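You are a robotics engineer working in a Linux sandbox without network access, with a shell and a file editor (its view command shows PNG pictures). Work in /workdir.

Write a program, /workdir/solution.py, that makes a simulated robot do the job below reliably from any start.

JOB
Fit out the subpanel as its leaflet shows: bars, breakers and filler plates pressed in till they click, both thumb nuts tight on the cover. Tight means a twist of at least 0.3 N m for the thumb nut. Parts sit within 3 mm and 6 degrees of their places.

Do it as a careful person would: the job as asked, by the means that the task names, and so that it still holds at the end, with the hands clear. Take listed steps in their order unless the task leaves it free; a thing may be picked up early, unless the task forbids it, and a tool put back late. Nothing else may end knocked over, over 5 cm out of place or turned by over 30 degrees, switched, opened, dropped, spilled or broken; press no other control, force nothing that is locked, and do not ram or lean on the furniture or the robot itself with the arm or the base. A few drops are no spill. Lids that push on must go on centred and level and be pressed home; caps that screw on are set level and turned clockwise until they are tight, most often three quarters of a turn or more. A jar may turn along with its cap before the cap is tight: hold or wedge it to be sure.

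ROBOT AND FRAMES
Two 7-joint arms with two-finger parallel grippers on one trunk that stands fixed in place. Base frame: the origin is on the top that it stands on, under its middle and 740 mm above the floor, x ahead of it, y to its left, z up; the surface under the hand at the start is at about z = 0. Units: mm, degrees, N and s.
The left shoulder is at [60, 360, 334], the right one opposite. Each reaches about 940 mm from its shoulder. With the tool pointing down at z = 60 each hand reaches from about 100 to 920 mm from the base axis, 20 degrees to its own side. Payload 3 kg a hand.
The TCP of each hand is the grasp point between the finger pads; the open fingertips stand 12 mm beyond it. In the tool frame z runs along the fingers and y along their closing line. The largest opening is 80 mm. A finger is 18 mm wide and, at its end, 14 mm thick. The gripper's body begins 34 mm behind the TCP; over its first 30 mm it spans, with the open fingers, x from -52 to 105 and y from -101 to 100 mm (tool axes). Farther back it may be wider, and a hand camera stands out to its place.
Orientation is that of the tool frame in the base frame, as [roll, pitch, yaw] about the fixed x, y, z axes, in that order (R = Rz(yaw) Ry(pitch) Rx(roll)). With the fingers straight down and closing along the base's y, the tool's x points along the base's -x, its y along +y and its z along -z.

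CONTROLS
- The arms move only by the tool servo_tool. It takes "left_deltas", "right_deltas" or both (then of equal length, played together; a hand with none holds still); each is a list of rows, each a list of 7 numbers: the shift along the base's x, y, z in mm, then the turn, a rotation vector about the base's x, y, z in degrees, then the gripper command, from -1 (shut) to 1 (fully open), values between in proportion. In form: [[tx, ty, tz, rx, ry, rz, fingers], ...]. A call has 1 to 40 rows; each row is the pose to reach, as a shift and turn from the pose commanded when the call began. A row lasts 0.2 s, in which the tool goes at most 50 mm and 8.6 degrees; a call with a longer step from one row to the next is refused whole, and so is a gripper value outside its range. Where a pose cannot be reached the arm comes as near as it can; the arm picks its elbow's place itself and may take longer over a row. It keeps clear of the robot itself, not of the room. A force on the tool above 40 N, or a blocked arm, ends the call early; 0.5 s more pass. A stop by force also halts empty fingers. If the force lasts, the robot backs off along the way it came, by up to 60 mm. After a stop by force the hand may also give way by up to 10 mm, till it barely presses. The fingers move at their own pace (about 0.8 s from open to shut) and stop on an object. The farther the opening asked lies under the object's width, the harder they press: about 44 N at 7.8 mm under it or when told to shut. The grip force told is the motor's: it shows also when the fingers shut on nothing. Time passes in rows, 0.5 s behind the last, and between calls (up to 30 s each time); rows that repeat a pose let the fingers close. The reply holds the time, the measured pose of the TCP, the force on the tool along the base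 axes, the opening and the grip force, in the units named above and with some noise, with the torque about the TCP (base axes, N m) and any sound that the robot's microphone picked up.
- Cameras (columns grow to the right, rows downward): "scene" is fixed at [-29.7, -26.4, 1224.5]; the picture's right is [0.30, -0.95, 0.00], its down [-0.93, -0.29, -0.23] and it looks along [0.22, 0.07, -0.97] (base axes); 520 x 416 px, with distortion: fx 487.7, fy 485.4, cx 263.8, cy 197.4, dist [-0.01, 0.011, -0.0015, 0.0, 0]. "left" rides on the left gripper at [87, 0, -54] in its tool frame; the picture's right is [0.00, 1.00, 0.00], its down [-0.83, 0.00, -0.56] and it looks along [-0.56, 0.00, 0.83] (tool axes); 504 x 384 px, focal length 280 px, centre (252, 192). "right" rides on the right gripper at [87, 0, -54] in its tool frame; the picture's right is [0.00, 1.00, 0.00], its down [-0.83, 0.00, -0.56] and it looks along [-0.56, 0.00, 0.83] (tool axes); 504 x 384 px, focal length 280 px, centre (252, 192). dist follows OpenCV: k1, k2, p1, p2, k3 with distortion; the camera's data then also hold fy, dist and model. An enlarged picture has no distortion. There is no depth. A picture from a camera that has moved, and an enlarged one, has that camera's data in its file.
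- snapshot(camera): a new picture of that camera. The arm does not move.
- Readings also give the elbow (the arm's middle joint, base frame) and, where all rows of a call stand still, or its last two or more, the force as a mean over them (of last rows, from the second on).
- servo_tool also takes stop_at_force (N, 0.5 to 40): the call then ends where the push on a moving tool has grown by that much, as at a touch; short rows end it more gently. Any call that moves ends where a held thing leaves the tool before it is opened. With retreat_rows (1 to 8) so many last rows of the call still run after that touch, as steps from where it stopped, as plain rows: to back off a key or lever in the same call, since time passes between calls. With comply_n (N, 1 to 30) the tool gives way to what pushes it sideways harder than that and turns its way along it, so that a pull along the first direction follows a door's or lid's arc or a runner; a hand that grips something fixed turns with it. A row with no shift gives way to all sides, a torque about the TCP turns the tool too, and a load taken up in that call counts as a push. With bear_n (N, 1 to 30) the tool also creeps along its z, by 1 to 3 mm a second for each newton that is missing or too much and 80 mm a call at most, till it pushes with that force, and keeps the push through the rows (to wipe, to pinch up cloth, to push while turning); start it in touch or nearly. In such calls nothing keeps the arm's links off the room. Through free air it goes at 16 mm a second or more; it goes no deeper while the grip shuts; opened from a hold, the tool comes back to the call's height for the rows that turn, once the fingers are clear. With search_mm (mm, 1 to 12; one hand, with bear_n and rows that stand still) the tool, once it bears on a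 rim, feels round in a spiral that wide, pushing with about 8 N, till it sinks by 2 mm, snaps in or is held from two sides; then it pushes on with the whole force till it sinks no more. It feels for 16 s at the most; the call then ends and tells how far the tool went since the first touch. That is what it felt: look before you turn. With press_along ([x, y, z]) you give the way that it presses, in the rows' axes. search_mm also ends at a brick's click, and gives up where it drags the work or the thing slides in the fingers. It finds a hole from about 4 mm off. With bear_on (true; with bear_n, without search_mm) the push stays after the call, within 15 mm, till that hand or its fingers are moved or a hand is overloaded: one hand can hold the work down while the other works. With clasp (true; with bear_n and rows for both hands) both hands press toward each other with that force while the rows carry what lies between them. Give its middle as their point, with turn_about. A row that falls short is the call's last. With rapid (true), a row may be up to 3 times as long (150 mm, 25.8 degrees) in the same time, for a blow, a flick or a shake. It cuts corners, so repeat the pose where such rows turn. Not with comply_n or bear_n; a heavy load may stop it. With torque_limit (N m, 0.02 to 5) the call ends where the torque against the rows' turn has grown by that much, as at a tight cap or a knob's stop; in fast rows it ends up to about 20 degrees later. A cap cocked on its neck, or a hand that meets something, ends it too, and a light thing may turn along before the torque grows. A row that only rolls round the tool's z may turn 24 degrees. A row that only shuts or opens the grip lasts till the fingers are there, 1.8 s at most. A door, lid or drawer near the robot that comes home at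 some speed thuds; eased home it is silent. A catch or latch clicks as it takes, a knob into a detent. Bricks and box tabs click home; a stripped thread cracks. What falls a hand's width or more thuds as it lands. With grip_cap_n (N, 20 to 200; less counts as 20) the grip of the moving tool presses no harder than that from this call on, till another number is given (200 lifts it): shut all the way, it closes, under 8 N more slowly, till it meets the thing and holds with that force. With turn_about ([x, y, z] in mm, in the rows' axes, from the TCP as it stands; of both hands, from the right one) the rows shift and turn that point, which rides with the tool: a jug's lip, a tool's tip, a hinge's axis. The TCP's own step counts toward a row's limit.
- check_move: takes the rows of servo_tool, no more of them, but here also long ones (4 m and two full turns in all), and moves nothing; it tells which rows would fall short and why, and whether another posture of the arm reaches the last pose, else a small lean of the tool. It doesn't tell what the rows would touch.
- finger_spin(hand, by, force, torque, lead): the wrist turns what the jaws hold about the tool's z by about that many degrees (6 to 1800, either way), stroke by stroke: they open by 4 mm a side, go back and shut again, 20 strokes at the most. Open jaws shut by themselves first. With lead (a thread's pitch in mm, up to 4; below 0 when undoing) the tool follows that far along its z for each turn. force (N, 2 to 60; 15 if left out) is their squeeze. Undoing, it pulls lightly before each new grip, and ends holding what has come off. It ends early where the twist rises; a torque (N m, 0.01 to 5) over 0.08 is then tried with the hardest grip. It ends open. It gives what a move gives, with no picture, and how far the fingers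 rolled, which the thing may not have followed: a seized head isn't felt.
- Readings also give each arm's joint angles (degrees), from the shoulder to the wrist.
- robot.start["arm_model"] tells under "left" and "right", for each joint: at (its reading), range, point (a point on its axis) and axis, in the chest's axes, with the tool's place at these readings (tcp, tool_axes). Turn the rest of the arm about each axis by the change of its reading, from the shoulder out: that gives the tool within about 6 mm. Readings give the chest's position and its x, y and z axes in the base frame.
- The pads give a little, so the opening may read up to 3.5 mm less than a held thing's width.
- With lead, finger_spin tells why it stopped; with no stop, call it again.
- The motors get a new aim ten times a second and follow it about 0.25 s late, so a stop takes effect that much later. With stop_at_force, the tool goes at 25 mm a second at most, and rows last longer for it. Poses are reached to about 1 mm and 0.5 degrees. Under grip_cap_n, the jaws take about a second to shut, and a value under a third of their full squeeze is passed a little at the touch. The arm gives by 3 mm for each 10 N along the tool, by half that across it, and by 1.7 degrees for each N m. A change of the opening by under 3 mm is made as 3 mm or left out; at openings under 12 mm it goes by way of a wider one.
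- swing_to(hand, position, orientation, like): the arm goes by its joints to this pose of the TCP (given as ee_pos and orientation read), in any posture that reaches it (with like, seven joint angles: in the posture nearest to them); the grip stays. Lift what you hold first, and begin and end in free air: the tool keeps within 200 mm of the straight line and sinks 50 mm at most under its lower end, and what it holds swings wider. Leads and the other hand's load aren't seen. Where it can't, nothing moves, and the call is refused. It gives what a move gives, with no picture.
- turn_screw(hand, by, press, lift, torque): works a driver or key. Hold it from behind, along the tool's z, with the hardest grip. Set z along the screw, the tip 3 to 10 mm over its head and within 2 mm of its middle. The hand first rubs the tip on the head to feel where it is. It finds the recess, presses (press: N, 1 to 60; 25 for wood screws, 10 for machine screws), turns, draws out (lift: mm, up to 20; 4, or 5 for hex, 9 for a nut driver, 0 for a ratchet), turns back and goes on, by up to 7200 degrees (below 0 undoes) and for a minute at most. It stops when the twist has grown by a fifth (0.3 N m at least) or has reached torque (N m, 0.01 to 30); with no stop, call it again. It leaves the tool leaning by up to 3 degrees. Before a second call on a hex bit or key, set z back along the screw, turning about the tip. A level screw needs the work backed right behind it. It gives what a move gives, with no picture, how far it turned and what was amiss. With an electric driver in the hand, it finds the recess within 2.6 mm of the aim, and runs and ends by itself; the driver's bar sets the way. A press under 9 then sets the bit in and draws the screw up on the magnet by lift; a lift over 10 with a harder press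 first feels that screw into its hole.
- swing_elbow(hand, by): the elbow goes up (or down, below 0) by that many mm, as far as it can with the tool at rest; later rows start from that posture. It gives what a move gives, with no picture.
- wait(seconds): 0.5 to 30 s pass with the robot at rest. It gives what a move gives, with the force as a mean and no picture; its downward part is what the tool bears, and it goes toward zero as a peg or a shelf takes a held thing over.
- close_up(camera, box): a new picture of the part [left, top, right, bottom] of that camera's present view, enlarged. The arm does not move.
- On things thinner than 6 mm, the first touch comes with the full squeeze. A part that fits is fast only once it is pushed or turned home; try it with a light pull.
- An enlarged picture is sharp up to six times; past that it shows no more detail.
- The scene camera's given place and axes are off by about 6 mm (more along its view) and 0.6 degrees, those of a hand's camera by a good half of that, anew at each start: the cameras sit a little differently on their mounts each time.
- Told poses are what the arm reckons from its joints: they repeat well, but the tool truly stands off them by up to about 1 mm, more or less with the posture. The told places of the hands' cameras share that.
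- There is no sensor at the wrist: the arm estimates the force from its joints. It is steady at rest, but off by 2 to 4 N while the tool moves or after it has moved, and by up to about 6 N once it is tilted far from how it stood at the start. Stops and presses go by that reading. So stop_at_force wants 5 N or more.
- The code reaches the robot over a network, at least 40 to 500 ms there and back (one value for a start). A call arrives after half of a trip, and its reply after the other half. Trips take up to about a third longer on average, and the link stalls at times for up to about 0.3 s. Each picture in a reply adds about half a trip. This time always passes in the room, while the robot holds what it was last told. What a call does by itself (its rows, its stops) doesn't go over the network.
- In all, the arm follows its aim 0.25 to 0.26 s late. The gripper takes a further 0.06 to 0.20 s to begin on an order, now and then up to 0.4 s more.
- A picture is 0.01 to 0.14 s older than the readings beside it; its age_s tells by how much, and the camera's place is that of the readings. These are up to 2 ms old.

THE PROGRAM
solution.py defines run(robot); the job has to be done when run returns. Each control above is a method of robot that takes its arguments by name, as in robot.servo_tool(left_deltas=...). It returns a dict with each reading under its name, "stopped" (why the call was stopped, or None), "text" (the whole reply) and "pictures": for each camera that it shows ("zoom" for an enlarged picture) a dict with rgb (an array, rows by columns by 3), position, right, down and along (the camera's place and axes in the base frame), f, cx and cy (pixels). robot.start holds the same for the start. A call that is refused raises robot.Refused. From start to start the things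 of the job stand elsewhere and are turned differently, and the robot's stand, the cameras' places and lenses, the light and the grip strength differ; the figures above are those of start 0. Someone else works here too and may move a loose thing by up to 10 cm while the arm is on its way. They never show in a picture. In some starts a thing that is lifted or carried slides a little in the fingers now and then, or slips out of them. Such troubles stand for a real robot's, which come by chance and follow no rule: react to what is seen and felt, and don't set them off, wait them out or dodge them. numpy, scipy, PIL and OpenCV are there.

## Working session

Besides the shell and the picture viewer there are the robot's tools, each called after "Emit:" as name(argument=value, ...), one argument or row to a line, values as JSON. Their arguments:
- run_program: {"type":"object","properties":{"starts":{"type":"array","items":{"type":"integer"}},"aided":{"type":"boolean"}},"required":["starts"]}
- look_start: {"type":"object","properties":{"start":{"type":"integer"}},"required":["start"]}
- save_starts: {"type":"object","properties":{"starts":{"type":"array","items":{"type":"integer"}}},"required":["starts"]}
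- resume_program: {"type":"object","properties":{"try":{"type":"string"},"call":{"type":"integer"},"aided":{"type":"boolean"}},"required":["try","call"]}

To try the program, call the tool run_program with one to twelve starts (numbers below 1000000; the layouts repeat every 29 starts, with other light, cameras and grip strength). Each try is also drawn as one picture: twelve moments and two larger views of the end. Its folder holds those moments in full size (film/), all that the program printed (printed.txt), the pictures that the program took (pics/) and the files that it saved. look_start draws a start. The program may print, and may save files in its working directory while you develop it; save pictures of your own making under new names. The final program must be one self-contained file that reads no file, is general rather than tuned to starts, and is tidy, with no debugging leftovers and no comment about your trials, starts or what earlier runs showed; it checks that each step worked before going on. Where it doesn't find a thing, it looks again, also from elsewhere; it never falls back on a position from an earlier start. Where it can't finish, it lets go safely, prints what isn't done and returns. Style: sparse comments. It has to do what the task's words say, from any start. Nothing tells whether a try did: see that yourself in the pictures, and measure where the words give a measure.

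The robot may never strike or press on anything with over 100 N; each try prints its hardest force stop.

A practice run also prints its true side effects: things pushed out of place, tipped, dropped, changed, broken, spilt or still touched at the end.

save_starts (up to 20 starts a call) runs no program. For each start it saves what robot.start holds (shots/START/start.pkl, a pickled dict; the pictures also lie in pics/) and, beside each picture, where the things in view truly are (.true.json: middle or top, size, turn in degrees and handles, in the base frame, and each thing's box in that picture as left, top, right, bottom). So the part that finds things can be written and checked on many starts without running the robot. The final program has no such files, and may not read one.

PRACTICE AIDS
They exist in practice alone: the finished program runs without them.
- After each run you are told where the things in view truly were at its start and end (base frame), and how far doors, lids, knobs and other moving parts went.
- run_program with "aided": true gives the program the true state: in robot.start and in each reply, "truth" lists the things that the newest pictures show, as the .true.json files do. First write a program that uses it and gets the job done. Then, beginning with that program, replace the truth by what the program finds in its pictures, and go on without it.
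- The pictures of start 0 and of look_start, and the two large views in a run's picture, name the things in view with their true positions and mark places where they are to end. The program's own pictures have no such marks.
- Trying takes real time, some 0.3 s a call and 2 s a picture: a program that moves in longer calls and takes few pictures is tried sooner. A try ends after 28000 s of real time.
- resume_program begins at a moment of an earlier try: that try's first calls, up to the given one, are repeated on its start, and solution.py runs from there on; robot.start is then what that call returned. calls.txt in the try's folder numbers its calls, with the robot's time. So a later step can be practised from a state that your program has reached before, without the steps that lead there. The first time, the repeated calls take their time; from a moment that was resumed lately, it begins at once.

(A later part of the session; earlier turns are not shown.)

```bash
cd /workdir && cat src/d_*.py src/e_*.py src/f_*.py
```

```text
# ---------------------------------------------------------------- pictures and edge fitting

# Each paint against the bench, in logarithms: least, usual and most brightness, then red over green and green over blue.
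LOOKS = np.array([
    [-0.9, 0.0, 0.25, 0.0, 0.0],
    [-4.0, -0.9, -0.3, -0.06, -0.11],
    [0.1, 0.45, 2.0, -0.05, -0.08],
    [-1.5, -0.32, 0.3, 0.9, -0.05],
    [-1.5, -0.2, 0.3, -0.42, -0.63],
    [-1.3, -0.13, 0.7, 0.15, 1.15],
    [-1.5, -0.3, 0.3, -0.62, 0.3],
    [-1.3, -0.08, 0.7, 0.17, 0.66],
    [-1.0, -0.2, 0.7, 0.45, 0.35],
    [-0.5, 0.1, 0.5, -0.09, -0.135],
    [-0.7, 0.08, 0.4, 0.15, 0.24],
    [-1.0, 0.1, 2.0, -0.05, -0.1],
    [-9.0, 0.0, 9.0, 0.0, 0.0],
])
TINTS = np.exp(LOOKS[:, [1, 3, 4]] @ np.array([[3, 3, 3], [2, -1, -1], [1, 1, -2]]) / 3)
NEUTRAL = np.array([-0.06, -0.11])


def tones(rgb):
    logs = np.log(rgb + 6.0)
    return logs.mean(-1), -np.diff(logs, axis=-1)


class Eye:
    """A hand's camera: how it truly sits on its mount, and how it sees the bench's colour."""

    MOUNT = np.array([[0, -0.8268, -0.5625, 87], [1, 0, 0, 0], [0, -0.5625, 0.8268, -54], [0, 0, 0, 1]])

    def __init__(self):
        self.error = np.eye(4)
        self.bench = np.array([140.0, 130.0, 115.0])

    def learn_bench(self, views):
        ground = np.stack(np.meshgrid(np.arange(60, 600, 8), np.arange(-560, 700, 8), [0]), -1)[:, :, 0]
        colours = np.concatenate([sample(view.smooth, view.project(ground))[view.inside(view.project(ground))]
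                                  for view in views])
        hues = tones(colours)[1]
        mode = np.median(hues, 0)
        for _ in range(10):
            near = np.linalg.norm(hues - mode, axis=1) < 0.04
            mode = hues[near].mean(0)
        self.bench = colours[near].mean(0)


class View:
    def __init__(self, picture, eye, opening=80.0):
        self.eye, self.rgb, self.focal = eye, picture["rgb"], picture["f"]
        self.centre = np.array([picture["cx"], picture["cy"]]) - 0.5
        self.size = np.array(self.rgb.shape[1::-1])
        self.told = shift(*picture["position"])
        self.told[:3, :3] = np.transpose([picture["right"], picture["down"], picture["along"]])
        self.smooth = cv2.GaussianBlur(self.rgb.astype(np.float32), (0, 0), 1.0)
        self.fingers = Thing("fingers", self.told @ inverse(Eye.MOUNT), Shape(*finger_blocks(opening, 1.0)))

    @property
    def pose(self):
        return self.told @ self.eye.error

    def project(self, points, pose=None):
        local = apply(inverse(self.pose if pose is None else pose), points)
        return self.centre + self.focal * local[..., :2] / np.maximum(local[..., 2:], 1)

    def rays(self, pixels):
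        flat = (pixels - self.centre) / self.focal
        return unit(np.concatenate([flat, np.ones_like(flat[..., :1])], -1)) @ self.pose[:3, :3].T

    def inside(self, pixels, margin=2):
        return ((pixels >= margin) & (pixels <= self.size - 1 - margin)).all(-1)

    def misfits(self):
        """For each paint a picture of how badly the pixels match it, from 0 to 1."""
        (light, hue), (bench_light, bench_hue) = tones(self.smooth), tones(self.eye.bench)
        light, hue = (light - bench_light).astype(np.float32), (hue - bench_hue).astype(np.float32)
        bare = ((np.linalg.norm(hue, axis=2) < 0.045) & (np.abs(light) < 0.6)).astype(np.float32)
        blurred = [cv2.GaussianBlur(cv2.resize(v, None, fx=1 / 8, fy=1 / 8, interpolation=cv2.INTER_AREA), (0, 0),
                                    min(self.focal / 45, 25)) for v in (light * bare, bare)]
        light -= cv2.resize(blurred[0] / (blurred[1] + 0.02), self.size)
        noise = 0.02 + 1.2 / (self.smooth.mean(2) + 6)
        glare = np.clip((self.smooth.max(2) - 235) / 15, 0, 1)
        out = []
        for paint, (least, _, most, *usual) in enumerate(LOOKS[:ANY].astype(np.float32)):
            off, width = hue - usual, noise
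            if RED <= paint <= COPPER:
                vivid = (usual - NEUTRAL).astype(np.float32)
                off = off - np.clip(off @ vivid / (vivid @ vivid), -0.5, 0.5)[..., None] * vivid
                width = noise + 0.06 * np.linalg.norm(vivid)
            square = (off ** 2).sum(2) / width ** 2 + ((light - np.clip(light, least, most)) / 0.12) ** 2
            misfit = np.clip((square - 1) / 8, 0, 1)
            out.append((misfit * (1 - 0.8 * glare) if paint in (WHITE, YELLOW, BRASS, METAL) else misfit).astype(np.float32))
        return out + [np.full_like(light, 0.3)]


def sample(image, pixels):
    return cv2.remap(image, pixels.astype(np.float32), None, cv2.INTER_LINEAR, borderMode=cv2.BORDER_REPLICATE)


@dataclass
class Edges:
    """Edge points of a model, and where across each the picture shows that edge."""
    view: View
    points: np.ndarray
    normals: np.ndarray
    found: np.ndarray
    scale: np.ndarray
    weight: np.ndarray

    def misses(self, pose, camera=None):
        pixels = self.view.project(apply(pose, self.points), camera)
        return ((pixels - self.found) * self.normals).sum(1) / self.scale


def find_edges(view, thing, others, reach):
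    """Looks for each visible change of paint within `reach` mm of where the model has it."""
    local, ways = thing.shape.edges
    points, origin = apply(thing.pose, local), view.pose[:3, 3]
    across = np.cross(unit(points - origin), ways @ thing.pose[:3, :3].T)
    keep = view.inside(view.project(points), 6) & (np.linalg.norm(across, axis=1) > 0.3)
    local, points, across = local[keep], points[keep], unit(across[keep])
    scene = [thing, view.fingers, *others]
    distance = np.linalg.norm(points - origin, axis=1)
    (depth_a, paint_a, hit_a), (depth_b, paint_b, hit_b) = (
        cast(scene, origin, unit(points + side * across - origin)) for side in (-0.25, 0.25))
    keep = ((np.minimum(depth_a, depth_b) > distance - 2) & (paint_a != paint_b)
            & ((hit_a == 0) | (hit_b == 0)) & (hit_a != 1) & (hit_b != 1))
    local, points, across, paint_a, paint_b = (v[keep] for v in (local, points, across, paint_a, paint_b))
    pixels = view.project(points)
    normals = view.project(points + across) - pixels
    tangents = unit(view.project(points + np.cross(across, unit(points - origin))) - pixels)
    normals -= tangents * (normals * tangents).sum(1, keepdims=True)
    scale, normals = np.linalg.norm(normals, axis=1), unit(normals)
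    if not len(points):
        return Edges(view, local, normals, pixels, scale, scale)
    count = int(np.clip(reach * np.median(scale), 2, 30)) * 2 + 2
    steps = np.arange(-count, count + 1) / 2
    lines = pixels[:, None] + steps[:, None] * normals[:, None]
    profile = sum(sample(view.smooth, lines + k * tangents[:, None]) for k in (-1.5, 0, 1.5)) / (3 * view.eye.bench)
    slope = np.gradient(profile, 0.5, axis=1)
    response = np.einsum("nkc,nc->nk", slope, unit(TINTS[paint_b] - TINTS[paint_a]))
    vague = (np.maximum(paint_a, paint_b) >= METAL) | (np.minimum(paint_a, paint_b) == TABLE) & np.isin(paint_a + paint_b, (BRASS, GREY))
    response[vague] = np.linalg.norm(slope[vague], axis=2)
    best = (response * np.exp(-0.5 * (2 * steps / count) ** 2))[:, 1:-1].argmax(1) + 1
    before, peak, after = (response[np.arange(len(best)), best + k] for k in (-1, 0, 1))
    offset = steps[best] + np.clip(0.25 * (after - before) / np.maximum(2 * peak - before - after, 1e-6), -0.75, 0.75)
    weight = np.clip(peak / 0.06 - 0.2, 0, 1) * (np.abs(best - count) < count - 1) * np.where(vague, 0.6, 1)
    return Edges(view, local, normals, pixels + offset[:, None] * normals, scale, weight)


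RESTING, FREE = (50, 50, 0.02, 0.02, 0.02, 50), (50,) * 6


def nudged(pose, step, pivot):
    return pivot @ stepped(np.eye(4), step) @ inverse(pivot) @ pose


def fit(thing, views, others, slack=RESTING, reaches=(4, 2.5, 1.5, 1), pivot=None):
    """The pose that lays the model's edges on the pictures', and the share of the edges that were found there."""
    step, pivot, share = np.zeros(6), shift(*thing.middle) if pivot is None else pivot, 0.0
    for reach in reaches:
        found = [find_edges(view, thing.at(nudged(thing.pose, step, pivot)), others, reach) for view in views]
        weight = np.concatenate([edges.weight for edges in found])
        if weight.sum() < 8:
            return thing.pose, 0.0

        def misses(trial):
            return np.concatenate([edges.misses(nudged(thing.pose, trial, pivot)) for edges in found])

        step = robust_solve(misses, step, weight, reach / 4, slack)
        tolerance = np.concatenate([np.maximum(0.7, 0.8 / edges.scale) for edges in found])
        share = np.mean((np.abs(misses(step)) < tolerance) & (weight > 0.1))
    return nudged(thing.pose, step, pivot), share


def robust_solve(misses, guess, weight, spread, slack):
    """Gauss-Newton with Cauchy weights; `slack` is how far each unknown may plausibly lie from zero."""
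    miss = misses(guess)
    jacobian = np.transpose([(misses(guess + 0.01 * probe) - miss) / 0.01 for probe in np.eye(len(guess))])
    prior, step = 1 / np.square(slack), np.zeros(len(guess))
    for width in (4 * spread, 2 * spread, spread, spread, spread):
        trust = weight / (1 + ((miss + jacobian @ step) / width) ** 2)
        step = -np.linalg.solve(jacobian.T * trust @ jacobian + np.diag(prior), jacobian.T * trust @ miss + prior * guess)
    return guess + step


def calibrate(panel, views):
    """Corrects the mount of the views' camera and the panel's pose together."""
    eye, pivot = views[0].eye, shift(*panel.middle)
    slack = np.r_[RESTING, 10, 10, 10, 1, 1, 1]
    for reach in (8, 6, 4, 2.5, 1.5, 1, 1):
        found = [find_edges(view, panel, [BENCH], reach) for view in views]

        def misses(trial):
            pose, error = nudged(panel.pose, trial[:6], pivot), stepped(eye.error, trial[6:])
            return np.concatenate([edges.misses(pose, edges.view.told @ error) for edges in found])

        step = robust_solve(misses, np.zeros(12), np.concatenate([edges.weight for edges in found]), reach / 4, slack)
        panel.pose, eye.error = nudged(panel.pose, step[:6], pivot), stepped(eye.error, step[6:])


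# ---------------------------------------------------------------- finding things

ON_SIDE = [turn(Y, -90), turn(Y, 90)]
RESTS = {
    "breaker": [np.eye(4), *ON_SIDE, turn(X, 90), turn(X, -90)],
    "bar": [np.eye(4), turn(X, 102), turn(X, 180)],
    "plate": [np.eye(4), turn(Y, 80), turn(Y, 122), turn(Y, 180)],
    "nut": [np.eye(4), turn(X, 90)],
    "leaflet": [turn(X, 62)],
}
KEY_PAINTS = {"red breaker": RED, "blue breaker": BLUE, "yellow breaker": YELLOW, "green bar": GREEN,
              "thumb nut": BRASS, "main breaker": WHITE, "white bar": WHITE, "filler plate": BLACK}
WORK_LOW, WORK_HIGH = np.array([-40, -680]), np.array([780, 820])


def settled(shape, pose, floor=0.0):
    return shift(z=floor - apply(pose, shape.edges[0])[:, 2].min()) @ pose


def search(view, name, spot, others, spread, floor=0.0, yaws=range(0, 360, 15)):
    """Tries the thing in all its resting poses round a spot; gives the best scores with their poses."""
    shape = SHAPES[name]
    thing, origin = Thing(name, np.eye(4)), view.pose[:3, 3]
    cell = max(1.5, 0.38 * np.sqrt(shape.radius), shape.radius / 24)
    inner = int(1.25 * shape.radius / cell) + 2
    outer = inner + int(spread / cell)
    ticks = np.arange(-outer, outer + 1) * cell
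    plane = np.stack(np.meshgrid(spot[0] + ticks, spot[1] + ticks, [floor + 15]), -1)[:, :, 0]
    rays, pixels = unit(plane - origin), view.project(plane)
    depth, behind, _ = (v.reshape(plane.shape[:2]) for v in cast([view.fingers, *others], origin, rays.reshape(-1, 3)))
    misfits = np.array([sample(image, pixels) for image in view.misfits])
    clear = view.inside(pixels) & (behind != ANY) & (origin[2] + depth * rays[..., 2] < floor + 8)
    unexplained = np.take_along_axis(misfits, behind[None], 0)[0] * clear
    gains = ((unexplained - misfits) * clear).astype(np.float32)
    core = rays[outer - inner:outer + inner + 1, outer - inner:outer + inner + 1]

    def attempt(lying, yaw):
        pose = shift(*spot[:2]) @ turn(Z, yaw) @ lying
        _, paints, hit = (v.reshape(core.shape[:2]) for v in cast([thing.at(pose)], origin, core.reshape(-1, 3)))
        body = (hit == 0).astype(np.float32)
        score = -0.5 * cv2.matchTemplate(unexplained, cv2.dilate(body, np.ones((5, 5))) - body, cv2.TM_CCORR)
        for paint in set(shape.paints) - {ANY}:
            score += cv2.matchTemplate(gains[paint], (paints == paint).astype(np.float32), cv2.TM_CCORR)
        _, best, _, place = cv2.minMaxLoc(score)
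        return best * cell ** 2, shift(*(np.array(place) - (outer - inner)) * cell) @ pose, yaw

    results, by_score = [], operator.itemgetter(0)
    for rest in RESTS.get(thing.kind, [np.eye(4)]):
        lying = rest if name == "leaflet" else settled(shape, rest, floor)
        lying = shift(*-apply(lying, shape.middle)[:2]) @ lying
        rough = max((attempt(lying, yaw) for yaw in yaws), key=by_score)[2]
        results.append(max((attempt(lying, rough + fine) for fine in range(-9, 10, 3)), key=by_score)[:2])
    return sorted(results, key=by_score, reverse=True)


def agreement(view, thing, others):
    """How well the picture's colours bear out the thing (1 at best), the area they explain and the share in sight."""
    origin = view.pose[:3, 3]
    corners = view.project(apply(thing.pose, thing.shape.corners))
    scale = view.focal / apply(inverse(view.pose), thing.middle)[2]
    cell = max(0.8, thing.shape.radius / 50)
    low, high = np.clip([corners.min(0) - 6 * scale, corners.max(0) + 6 * scale], -view.size, 2 * view.size)
    if scale <= 0 or (high - low).min() < 3 * cell * scale:
        return 0.0, 0.0, 0.0
    pixels = np.stack(np.meshgrid(*[np.arange(a, b, cell * scale) for a, b in zip(low, high)]), -1)
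    rays = view.rays(pixels).reshape(-1, 3)
    depth, paints, _ = (v.reshape(pixels.shape[:2]) for v in cast([thing], origin, rays))
    back, behind, _ = (v.reshape(pixels.shape[:2]) for v in cast([view.fingers, *others], origin, rays))
    body = np.isfinite(depth)
    seen = body & (depth < back + 1) & view.inside(pixels) & (paints != ANY)
    if seen.sum() < 20:
        return 0.0, 0.0, 0.0
    misfits = np.array([sample(image, pixels) for image in view.misfits])
    own, other = (np.take_along_axis(misfits, v[None], 0)[0] for v in (paints, behind))
    ring = (cv2.dilate(body.astype(np.uint8), np.ones((11, 11))) > cv2.dilate(body.astype(np.uint8), np.ones((5, 5))))
    ring &= view.inside(pixels) & (behind != ANY)
    spill = other[ring].sum() / max(ring.sum(), 20)
    worst = max(own[seen & (paints == paint)].sum() / max((seen & (paints == paint)).sum(), 0.1 * seen.sum())
                for paint in np.unique(paints[seen]))
    gain = ((other - own)[seen].sum() - 0.5 * other[ring].sum()) * cell ** 2
    return 1 - max(0.5 * (own[seen].mean() + worst), 0.8 * spill), gain, seen.sum() / body.sum()


def spots(view, paint, others):
    """Middles of the patches of a paint that nothing known accounts for, the largest first."""
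    pixels = np.argwhere((view.misfits[paint] < 0.3) & (view.misfits[TABLE] > 0.6))[:, ::-1]
    origin, rays = view.pose[:3, 3], view.rays(pixels)
    ground = origin + rays * ((15 - origin[2]) / np.minimum(rays[:, 2:], -0.1))
    keep = ((ground[:, :2] > WORK_LOW) & (ground[:, :2] < WORK_HIGH)).all(1) & (rays[:, 2] < -0.7)
    pixels, rays, ground = pixels[keep], rays[keep], ground[keep]
    scale = view.focal / origin[2]
    for nudge in 4 * np.array([X, -X, Y, -Y]):
        keep = cast([view.fingers, *others], origin + nudge, rays)[1] == TABLE
        pixels, rays, ground = pixels[keep], rays[keep], ground[keep]
    mask = np.zeros(view.size[::-1], np.uint8)
    mask[pixels[:, 1], pixels[:, 0]] = 1
    labels = cv2.connectedComponents(cv2.dilate(mask, np.ones((int(6 * scale) + 1,) * 2)))[1][pixels[:, 1], pixels[:, 0]]
    areas = np.bincount(labels) / scale ** 2
    least = 400 if paint in (BLACK, WHITE) else 120
    return [np.median(ground[labels == k], 0) for k in np.argsort(-areas) if least < areas[k] < 6000]


def locate(view, names, spot, others, spread=45, hint=None):
    """The best borne-out thing with one of the names near the spot; None if there is none."""
    best, most = None, 0.0
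    for name in names:
        found = search(view, name, spot, others, spread)
        poses = [pose for score, pose in found[:3] if score > max(100, 0.6 * found[0][0])]
        for pose in poses + ([] if hint is None else [hint]):
            thing = Thing(name, pose)
            thing.pose, share = fit(thing, [view], others, reaches=(5, 4, 2.5, 1.5, 1))
            match, gain, sight = agreement(view, thing, others)
            merit = gain * (0.5 + share) * (1.0 if thing.pose[2, 2] > -0.9 else 0.85)
            if match > 0.58 and share > 0.45 and sight > 0.6 and merit > most:
                best, most = thing, merit
                best.trust = match * share * sight
    return best


def twins(thing):
    """The thing's pose and all others that its symmetry makes the same."""
    if thing.kind == "nut":
        return [thing.pose @ nudged(turn(Z, yaw), np.r_[0, 0, 0, flip * X], shift(*thing.shape.middle))
                for yaw in range(0, 360, 30) for flip in (0, 180)]
    return [thing.pose, thing.pose @ turn(Z, 180)] if thing.kind in ("bar", "plate") else [thing.pose]


def nearest_twin(thing, pose):
    twin = min(twins(thing), key=lambda twin: apart(twin, pose)[1])
    return twin @ turn(Z, between(twin, pose)[3:] @ twin[:3, 2]) if thing.kind == "nut" else twin


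# ---------------------------------------------------------------- clearance

@functools.lru_cache(maxsize=None)
def gripper(opening):
    """The hand and its wrist in the tool frame."""
    return Shape(*finger_blocks(opening),
                 (ANY, span(18), span(100), (-42, -34)), (ANY, span(20.5), span(102), (-64, -42)),
                 (ANY, span(25), span(104), (-110, -64)), (ANY, (-53, -20), span(18), (-84, -45)),
                 (ANY, (74, 107), span(14), (-84, -48)), (ANY, (20, 80), span(6), (-105, -68)),
                 (ANY, span(33), (-90, 0), (-156, -112)), (ANY, span(8), (0, 104), (-130, -110)),
                 (ANY, span(46), span(46), (-290, -108), 2))


def extent(axes, halves, curved):
    parts = np.abs(axes) * halves[:, None]
    return (parts * ~curved[:, None]).sum(2) + np.linalg.norm(parts * curved[:, None], axis=2)


def gaps(poses, shape, things, enough=40.0):
    """How far the shape at each pose keeps from the things at least, by separating axes."""
    least = np.full(len(poses), float(enough))
    middles, halves, curved = shape.solids
    places = poses[:, :3, :3] @ shape.middle + poses[:, :3, 3]
    for thing in things:
        near = np.flatnonzero(np.linalg.norm(places - thing.middle, axis=1) < shape.radius + thing.shape.radius + least)
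        local = inverse(thing.pose) @ poses[near]
        frames = local[:, :3, :3].transpose(0, 2, 1)
        their_middles, their_halves, their_curved = thing.shape.solids
        offsets = (middles @ frames + local[:, None, :3, 3])[:, :, None] - their_middles
        rough = (np.abs(offsets) - (halves @ np.abs(frames))[:, :, None] - their_halves).max(3)
        index, own, their = np.nonzero(rough < least[near, None, None])
        offset, frame = offsets[index, own, their][:, None], frames[index]
        closest = offset - np.clip(offset @ frame.transpose(0, 2, 1), -halves[own, None], halves[own, None]) @ frame
        crossed = np.cross(np.eye(3)[:, None], frame[:, None]).reshape(-1, 9, 3)
        axes = np.concatenate([np.broadcast_to(np.eye(3), frame.shape), frame, crossed, closest * their_curved[their, None]], 1)
        axes = np.where(np.abs(axes).max(2, keepdims=True) > 1e-4, unit(axes), Z)
        gap = (np.abs((axes * offset).sum(2)) - extent(axes, their_halves[their], their_curved[their])
               - extent(axes @ frame.transpose(0, 2, 1), halves[own], curved[own]))
        np.minimum.at(least, near[index], gap.max(1))
    return least
```

```bash
cd /workdir && cat src/g_*.py src/h_*.py src/i_*.py
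```

```text
# ---------------------------------------------------------------- one arm

class Setback(Exception):
    """A step did not go as planned."""


class Arm:
    """An arm with its hand and camera; `load` is the thing held, with its pose in the tool frame."""

    def __init__(self, robot, hand, readings, things):
        self.robot, self.hand, self.readings, self.things = robot, hand, readings, things
        self.chain, self.eye = Chain(robot.start, hand), Eye()
        self.opening, self.load, self.grasp, self.other = 80.0, None, None, None
        self.parked = np.array([-55.0, -15, 0, 125, 0, 70, 0])

    def reading(self, name):
        return np.array(self.readings[f"{self.hand}_{name}"], float)

    @property
    def pose(self):
        pose = shift(*self.reading("ee_pos"))
        pose[:3, :3] = Rotation.from_euler("xyz", self.reading("orientation"), degrees=True).as_matrix()
        return pose

    @property
    def joints(self):
        return self.reading("joint angles")

    @property
    def width(self):
        return float(self.reading("width"))

    @property
    def held(self):
        return self.load.at(self.pose @ self.load.pose)

    def call(self, control, **arguments):
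        try:
            reply = getattr(self.robot, control)(**arguments)
        except self.robot.Refused as refusal:
            raise Setback(f"{control} was refused: {refusal}") from refusal
        self.readings.update(reply)
        return reply

    def room(self, joints, other=None, working=False):
        """Clearance of each posture from the things, the arm itself and the other arm (parked, unless told).

        A working hand may come near the things, so only the links are then kept from them."""
        tools, balls = self.chain.body(joints)
        (their_tool,), (their_balls,) = self.other.chain.body(self.other.parked if other is None else other)
        hand, radii = gripper(round(self.width)), Chain.RADII
        around = [*self.things, Thing("hand", their_tool, gripper(round(self.other.width)))]
        least = [(np.linalg.norm(balls[:, :, None] - their_balls, axis=3) - radii[:, None] - radii).min((1, 2))]
        for thing in around:
            if thing.shape.radius > 100:
                first = 5 if thing.name == "arm base" else 0
                least.append((thing.distance(balls[:, first:]) - radii[first:]).min(1))
        near = np.concatenate([balls[:, :9], np.broadcast_to(their_balls, balls.shape)], 1)
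        near, radii = (near - tools[:, None, :3, 3]) @ tools[:, :3, :3], np.r_[radii[:9], radii]
        least.append((hand.distance(near) - radii).min(1))
        if not working:
            least.append(gaps(tools, hand, around + ([self.other.held] if self.other.load else [])))
            if self.load:
                least.append(gaps(tools @ self.load.pose, self.load.shape, around))
                least.append((self.load.distance(near) - radii).min(1))
        return np.min(least, 0)

    def postures(self, targets, margin=10.0):
        """The easiest clear posture for each target, and its cost (infinite where there is none)."""
        targets = np.asarray(targets)
        seeds = self.chain.seeds(targets)
        best, cost = seeds[0].copy(), np.full(len(targets), np.inf)
        for group, ease in ((seeds[:3], 1.0), (seeds[3:], 0.2)):
            wanted = np.flatnonzero(np.isinf(cost))
            if len(wanted):
                joints, strain = self.chain.solve(np.tile(targets[wanted], (len(group), 1, 1)), group[:, wanted].reshape(-1, 7), ease=ease)
                strain = np.where(self.room(joints) > margin, strain, np.inf).reshape(len(group), -1)
                best[wanted], cost[wanted] = joints[strain.argmin(0) * len(wanted) + np.arange(len(wanted))], strain.min(0)
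        return best, cost

    def swing(self, joints, pose=None):
        pose = self.chain.forward(joints)[0][0] if pose is None else pose
        orientation = Rotation.from_matrix(pose[:3, :3]).as_euler("xyz", degrees=True)
        reply = self.call("swing_to", hand=self.hand, position=pose[:3, 3].tolist(), orientation=orientation.tolist(), like=joints.tolist())
        if reply["stopped"] or apart(self.pose, pose)[0] > 15:
            raise Setback(f"the {self.hand} arm did not get through: {reply['stopped']}")

    def route(self, goal):
        """Postures that lead to the goal with straight moves of the joints, clear of everything."""
        ends = np.array([self.joints, goal])
        tools = self.chain.forward(ends)[0]
        wanted = min(25, self.room(ends, self.other.joints).min() - 3)
        raised = [list(self.chain.solve(shift(z=rise) @ tools @ shift(z=-back), ends, 20, 0)[0])
                  for rise, back in ((70, 0), (0, 120), (150, 60))]
        tucked = [np.r_[end[0], -25, 0, 115, 0, 85, end[6]] for end in ends]
        for stops in ([], *raised, [np.mean(tucked, 0)], *[[first, *tucked, last] for first, last in raised]):
            stops = [ends[0], *stops, goal]
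            legs = [np.linspace(a, b, int(np.abs(b - a).max() / 2) + 2) for a, b in zip(stops, stops[1:])]
            if self.room(np.concatenate(legs), self.other.joints).min() > wanted:
                return [stop for leg in legs for stop in self.stages(leg)]
        raise Setback(f"no clear way for the {self.hand} arm")

    def stages(self, leg):
        """Halves a leg till the tool neither strays nor sinks much on any piece."""
        places = self.chain.forward(leg)[0][:, :3, 3]
        stray = np.linalg.norm(places - np.linspace(places[0], places[-1], len(leg)), axis=1).max()
        if stray < 150 and places[:, 2].min() > places[[0, -1], 2].min() - 30:
            return [leg[-1]]
        return self.stages(leg[:len(leg) // 2 + 1]) + self.stages(leg[len(leg) // 2:])

    def travel(self, pose, joints, alone=True):
        if alone:
            self.other.park()
        for stop in self.route(joints)[:-1]:
            self.swing(stop)
        self.swing(joints, pose)
        self.call("wait", seconds=0.5)

    def park(self):
        if np.abs(self.joints - self.parked).max() > 10:
            self.travel(None, self.parked, alone=False)

    def move(self, target, pace=30.0, hold=0, **options):
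        """Goes straight to the target at `pace` mm a row; gives why it was stopped, if it was."""
        step = between(self.pose, target)
        count = int(max(np.linalg.norm(step[:3]) / pace, np.linalg.norm(step[3:]) / min(8.0, pace / 2))) + 1
        rows = [[*(step * min(1.0, k / count)).tolist(), self.opening / 40 - 1] for k in range(1, count + hold + 1)]
        return self.call("servo_tool", **{f"{self.hand}_deltas": rows}, **options)["stopped"]

    def ease(self):
        """Gives way till the tool barely presses."""
        for _ in range(3):
            force = self.reading("wrist_force")
            if np.linalg.norm(force) > 7:
                self.move(shift(*force * (0.2, 0.2, 0.3)) @ self.pose, 5)

    def grip(self, opening):
        self.opening = float(np.clip(opening, 0, 80))
        self.move(self.pose, hold=1)

    def look(self, point=None, size=170.0):
        """A picture of all in sight, or an enlarged one that spans `size` mm round a point."""
        if point is None:
            return View(self.call("snapshot", camera=self.hand)["pictures"][self.hand], self.eye, self.width)
        lens = self.robot.start["pictures"][self.hand]
        full = np.array(lens["rgb"].shape[1::-1], float)
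        local = apply(inverse(self.pose @ Eye.MOUNT @ self.eye.error), point)
        half = full / 2 * np.clip(lens["f"] * size / max(local[2], 1) / full[1], 1 / 6, 1)
        middle = np.clip((lens["cx"], lens["cy"]) + lens["f"] * local[:2] / max(local[2], 1), half, full - half)
        reply = self.call("close_up", camera=self.hand, box=np.r_[middle - half, middle + half].tolist())
        return View(reply["pictures"]["zoom"], self.eye, self.width)

    def face(self, point, distance, yaws=range(0, 360, 45), leans=(6, 20, 34)):
        """Brings the camera to look down at the point, from the handiest of these directions."""
        ways = list(itertools.product(yaws, leans))
        poses = np.array([turn(Z, yaw) @ turn(Y, 34 - lean) @ DOWN for yaw, lean in ways])
        poses[:, :3, 3] = point - (poses @ Eye.MOUNT @ shift(z=distance))[:, :3, 3]
        joints, cost = self.postures(poses, 25)
        cost += np.abs(joints - self.joints).max(1) / 100 + np.array(ways)[:, 1] / 30
        if np.isinf(cost.min()):
            raise Setback(f"the {self.hand} camera cannot get a view")
        self.travel(poses[cost.argmin()], joints[cost.argmin()])


# ---------------------------------------------------------------- taking stock

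STOCK = {"red breaker": 2, "blue breaker": 3, "yellow breaker": 1, "green bar": 1,
         "thumb nut": 2, "main breaker": 1, "white bar": 1, "filler plate": 2}


class Room:
    """What is known of the bench and the things on it, and the looking that keeps it so."""

    def __init__(self, robot):
        self.things, readings = [BENCH, *STANDS], dict(robot.start)
        self.arms = self.left, self.right = [Arm(robot, hand, readings, self.things) for hand in HANDS]
        self.left.other, self.right.other = self.right, self.left
        self.panel = None

    def others(self, *but):
        return [thing for thing in self.things if thing not in but]

    def named(self, name):
        return [thing for thing in self.things if thing.name == name]

    def missing(self):
        present = [thing.name for thing in self.things + [arm.load for arm in self.arms if arm.load]]
        return [name for name, count in STOCK.items() if present.count(name) < count]

    def face(self, point, distance, **ways):
        """Looks at the point with the nearer arm, or else with the other."""
        first = self.left if point[1] > 60 else self.right
        try:
            first.face(point, distance, **ways)
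            return first
        except Setback:
            first.other.face(point, distance, **ways)
            return first.other

    def find_large(self, name, views, spot, slack=RESTING, **options):
        """The best fit of a large thing in any of the views, and how well it is borne out."""
        (_, pose), view = max(((search(view, name, spot, self.things, 330, **options)[0], view) for view in views),
                              key=lambda found: found[0][0])
        pose, share = fit(Thing(name, pose), [view], self.things, slack, (14, 10, 6, 4, 2))
        return Thing(name, pose), share * agreement(view, Thing(name, pose), self.things)[0]

    def find_panel(self):
        views = []
        for x, near, far in ((340, -40, 300), (480, 60, 200), (220, 100, 140)):
            for arm, y in ((self.left, far), (self.right, near)):
                arm.face((x, y, 0), 520, yaws=(0,), leans=(10,))
                views.append(arm.look())
                arm.eye.learn_bench([view for view in views if view.eye is arm.eye])
            self.panel, trust = self.find_large("panel", views[-2:], (x, (near + far) / 2), yaws=range(0, 360, 12))
            if trust > 0.2:
                self.things.append(self.panel)
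                return
        raise Setback("the subpanel was not found")

    def find_leaflet(self):
        found = []
        for y in self.panel.middle[1] + np.array([0, 150, -150]):
            view = self.face((640, y, 130), 440, yaws=(0,), leans=(30,)).look()
            found.append(self.find_large("leaflet", [view], (700, y), yaws=range(-120, -59, 10)))
            if found[-1][1] > 0.4:
                break
        self.things.append(max(found, key=operator.itemgetter(1))[0])

    def calibrate(self, arm):
        views = []
        for yaw, lean, distance, along in ((90, 6, 440, 80), (90, 34, 190, -30), (0, 34, 430, -80), (0, 6, 200, 0),
                                           (-90, 6, 440, -80), (-90, 34, 190, 30), (-180, 15, 400, 80), (-180, 20, 200, 0)):
            yaw = yaw if arm is self.left else -yaw
            with contextlib.suppress(Setback):
                arm.face(apply(self.panel.pose, (along, 0, 40)), distance, yaws=(yaw, yaw - 20, yaw + 20), leans=(lean,))
                views += [arm.look(apply(self.panel.pose, (x, 0, 30)), 200) for x in (-70, 70)]
        if len(views) < 8:
            raise Setback(f"the {arm.hand} camera cannot see the subpanel from enough sides")
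        calibrate(self.panel, views)

    def find_cover(self):
        self.things[:] = self.others(*self.named("cover"))
        for spot in ((350, 500, 0), (300, 680, 0), (400, 250, 0), (400, -50, 0), (400, -350, 0)):
            view = self.face(spot, 500).look()
            cover, trust = self.find_large("cover", [view], spot, (50, 50, 1, 1, 1, 50), floor=14)
            if trust > 0.3:
                views = [self.face(cover.middle, 380, yaws=yaws, leans=(25,)).look(cover.middle, 400)
                         for yaws in ((-90, -60, -120), (90, 60, 120))]
                cover.pose = fit(cover, views, self.things, FREE, (14, 10, 6, 4, 2, 1))[0]
                self.things.append(cover)
                if not self.named("rest"):
                    self.things.append(self.find_large("rest", [view], spot)[0])
                return cover
        raise Setback("the cover was not found")

    def take_stock(self, arm, names):
        """Enlarges each patch in sight that may be one of the named parts, and notes what it turns out to be."""
        wide = arm.look()
        for paint in dict.fromkeys(KEY_PAINTS[name] for name in names):
            for spot in spots(wide, paint, self.things)[:8]:
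                wanted = [name for name in names if KEY_PAINTS[name] == paint]
                steep = np.linalg.norm((spot - wide.pose[:3, 3])[:2]) < 0.62 * wide.pose[2, 3]
                if steep and all(thing.distance(spot) > 4 for thing in self.things):
                    found = locate(arm.look(spot), wanted, spot, self.things)
                    if found:
                        self.things.append(found)

    def survey(self, points, height):
        for point in points:
            if self.missing():
                with contextlib.suppress(Setback):
                    self.take_stock(self.face((*point, 0), height), list(STOCK))


# ---------------------------------------------------------------- grasps

HOVER, MOST_LEAN = 85.0, 55.0
COST = operator.attrgetter("cost")


@dataclass(eq=False)
class Grasp:
    """The tool's pose in a part's frame."""
    pose: np.ndarray
    width: float
    cost: float = 0.0
    seats: bool = True

    def opening(self, spare):
        return min(80, round(self.width + spare))


@dataclass
class Hold:
    """A grasp that an arm can take on a part at a pose."""
    cost: float
    arm: Arm
    grasp: Grasp
    pose: np.ndarray


def pinches(part):
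    """Closing line, width, middle, how far the fingertips may pass the middle, cost, and whether it can seat the part."""
    if part.kind == "breaker":
        half = part.shape.halves[0, 0]
        across = [(X, 2 * half, middle, 20, 0.3, False) for middle in ((0, 0, 42), (0, -14, 26), (0, 14, 26))]
        return across + [pinch for deep, cost in ((half - 2.5, 0), (8 - half, 2)) for pinch in (
            (Y, 46, (0, 0, 54), (deep, 9, 9), cost, not cost), (Z, 58, (0, 17, 29), (deep, 10, 10), cost + 0.5, False),
            *[(Z, 44, (0, y, 22), (deep, 9, 9), cost + 1, False) for y in (-34, 34)])]
    if part.kind == "bar":
        return ([(Y, 16, (x, 0, 8), (20, 20, 6), abs(x) / 40, abs(x) < 30) for x in (0, -12, 12, -24, 24, -40, 40)]
                + [(Z, 24, (x, 0, 12), (20, 5.4, 20), abs(x) / 80, False) for x in (0, -20, 20, -38, 38)])
    if part.kind == "plate":
        return [(Y, 28, (0, 0, 20), 9, 0, True), (X, 10, (0, 0, 20), 9, 0.7, True), (Y, 56, (0, 0, 9), 7, 1, False)]
    if part.kind == "nut":
        return [(turn(Z, yaw)[:3, 0], 26.6, (0, 0, 9), (10, 10, 2), 0, True) for yaw in range(0, 180, 30)] + [(Z, 18, (0, 0, 9), 9, 1, False)]
    return [(Y, 14, (0, -21, 14), (20, 20, 9), 0, True)]


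@functools.lru_cache(maxsize=None)
def grasps(name):
    part, found = Thing(name, np.eye(4)), []
    for closing, width, middle, limits, cost, seats in pinches(part):
        for angle, side in itertools.product(range(0, 360, 15), (1, -1)):
            back = np.round(turn(closing, angle)[:3, :3] @ (X if closing[2] else Z), 9)
            pose = np.eye(4)
            pose[:3, :3] = np.transpose([np.cross(back, side * closing), side * closing, -back])
            pose[:3, 3] = middle + np.sign(back) * np.maximum(0, np.abs(pose[:3, :3]) @ (9, 0, 12) - limits)
            upright = (abs(back[2]) if part.kind == "nut" else back[2]) > (0.9 if part.kind == "bar" else 0.99)
            if gaps(pose[None], gripper(round(width) + 4), [part])[0] > 0.5:
                found.append(Grasp(pose, width, cost, seats and upright))
    return found


@functools.lru_cache(maxsize=None)
def stands_it_up(name, grasp):
    """Whether a part held so can be set upright on the bench."""
    tools = np.array(twins(Thing(name, np.eye(4)))) @ grasp.pose
    return ((leans(tools) < MOST_LEAN) & (gaps(tools, gripper(grasp.opening(14)), [BENCH]) > 0.8)).any()


def leans(tools):
    return np.degrees(np.arccos(np.clip(-tools[:, 2, 2], -1, 1)))


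def squared(part):
    """The pose that a leaning bar takes as the jaws shut on it."""
    if part.kind != "bar" or abs(part.pose[2, 2]) > 0.5:
        return part.pose
    up = part.pose[:3, 2]
    return nudged(part.pose, np.r_[0, 0, 0, unit(np.cross(Z, up)) * np.degrees(np.arcsin(up[2]))], shift(*part.middle))


def above(pose, height=HOVER):
    return shift(z=height) @ pose


def approaches(arm, tools):
    """Postures above the tool poses from which the arm can come straight down, and their cost."""
    joints, cost = arm.postures(above(tools), 3)
    lower, strain = arm.chain.solve(tools, joints, 12, 0)
    return joints, np.where(arm.room(lower, working=True) > 8, np.sqrt(np.maximum(cost, strain)), np.inf)


def holds(arms, choices, around, spare, margin):
    """The pairs of part pose and grasp that each arm can get to, with the jaws `spare` mm wider than the part."""
    if not choices:
        return []
    tools = np.array([pose @ grasp.pose for pose, grasp in choices])
    lean = leans(tools)
    openings, gap = np.array([grasp.opening(spare) for _, grasp in choices]), np.full(len(tools), -np.inf)
    for opening in np.unique(openings[lean < MOST_LEAN]):
        some = np.flatnonzero((openings == opening) & (lean < MOST_LEAN))
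        some = some[gaps(tools[some], gripper(opening), [BENCH]) > min(margin, 0.8)]
        path = np.concatenate([above(tools[some], rise) for rise in (0, 25, 55)])
        gap[some] = gaps(path, gripper(opening), [thing for thing in around if thing is not BENCH], 12).reshape(3, -1).min(0)
    clear, found = np.flatnonzero(gap > margin), []
    for arm in arms if len(clear) else ():
        far = np.linalg.norm(tools[clear, :2, 3] - arm.chain.points[0, :2], axis=1)
        cost = 0.7 * approaches(arm, tools[clear])[1] + (lean[clear] / 45) ** 2 + ((12 - gap[clear]) / 7) ** 2 + (far / 800) ** 4
        found += [Hold(value + choices[k][1].cost, arm, choices[k][1], choices[k][0]) for k, value in zip(clear, cost) if value < np.inf]
    return sorted(found, key=COST)


@functools.lru_cache(maxsize=None)
def elbow_room(giving, taking):
    """How far two hands on the same part keep apart while one comes and the other goes."""
    poses = [inverse(giving.pose @ shift(z=-back)) @ taking.pose @ shift(z=-out) for back, out in ((0, 0), (0, 30), (0, 60), (30, 0), (60, 0))]
    return gaps(np.array(poses), gripper(taking.opening(20)), [Thing("hand", np.eye(4), gripper(giving.opening(14)))]).min()


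def meetings(giver, taking, spot):
    """Poses and postures, the handiest first, in which the giver offers its load to the other hand, held back from it."""
    offer = giver.load.pose @ taking.pose @ shift(z=-70)
    mean = Z + offer[:3, 2]
    level = np.eye(4)
    level[:3, :3] = Rotation.align_vectors([-Z, X], [unit(mean) if np.linalg.norm(mean) > 0.2 else -X, unit(Z - offer[:3, 2])])[0].as_matrix()
    tools = np.array([shift(spot[0], spot[1], height) @ turn(Z, yaw) @ turn(Y, pitch) @ level
                      for height in (150, 230) for yaw in range(0, 360, 30) for pitch in (0, -20, 20)])
    (own, cost), (their, their_cost) = giver.postures(tools, 20), giver.other.postures(tools @ offer, 20)
    closer, strain = giver.other.chain.solve(tools @ offer @ shift(z=70), their, 12, 0)
    cost = cost + np.maximum(their_cost, strain) + giver.chain.solve(tools @ shift(z=-70), own, 12, 0)[1] + tools[:, 2, 3] / 150
    cost[gaps(tools @ offer @ shift(z=70), gripper(60), giver.things) < 15] = np.inf
    for k in np.argsort(cost)[:np.isfinite(cost).sum()]:
        if giver.other.room(np.array([their[k], closer[k]]), own[k], working=True).min() > 25:
            yield (tools[k], own[k]), (tools[k] @ offer, their[k])
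```

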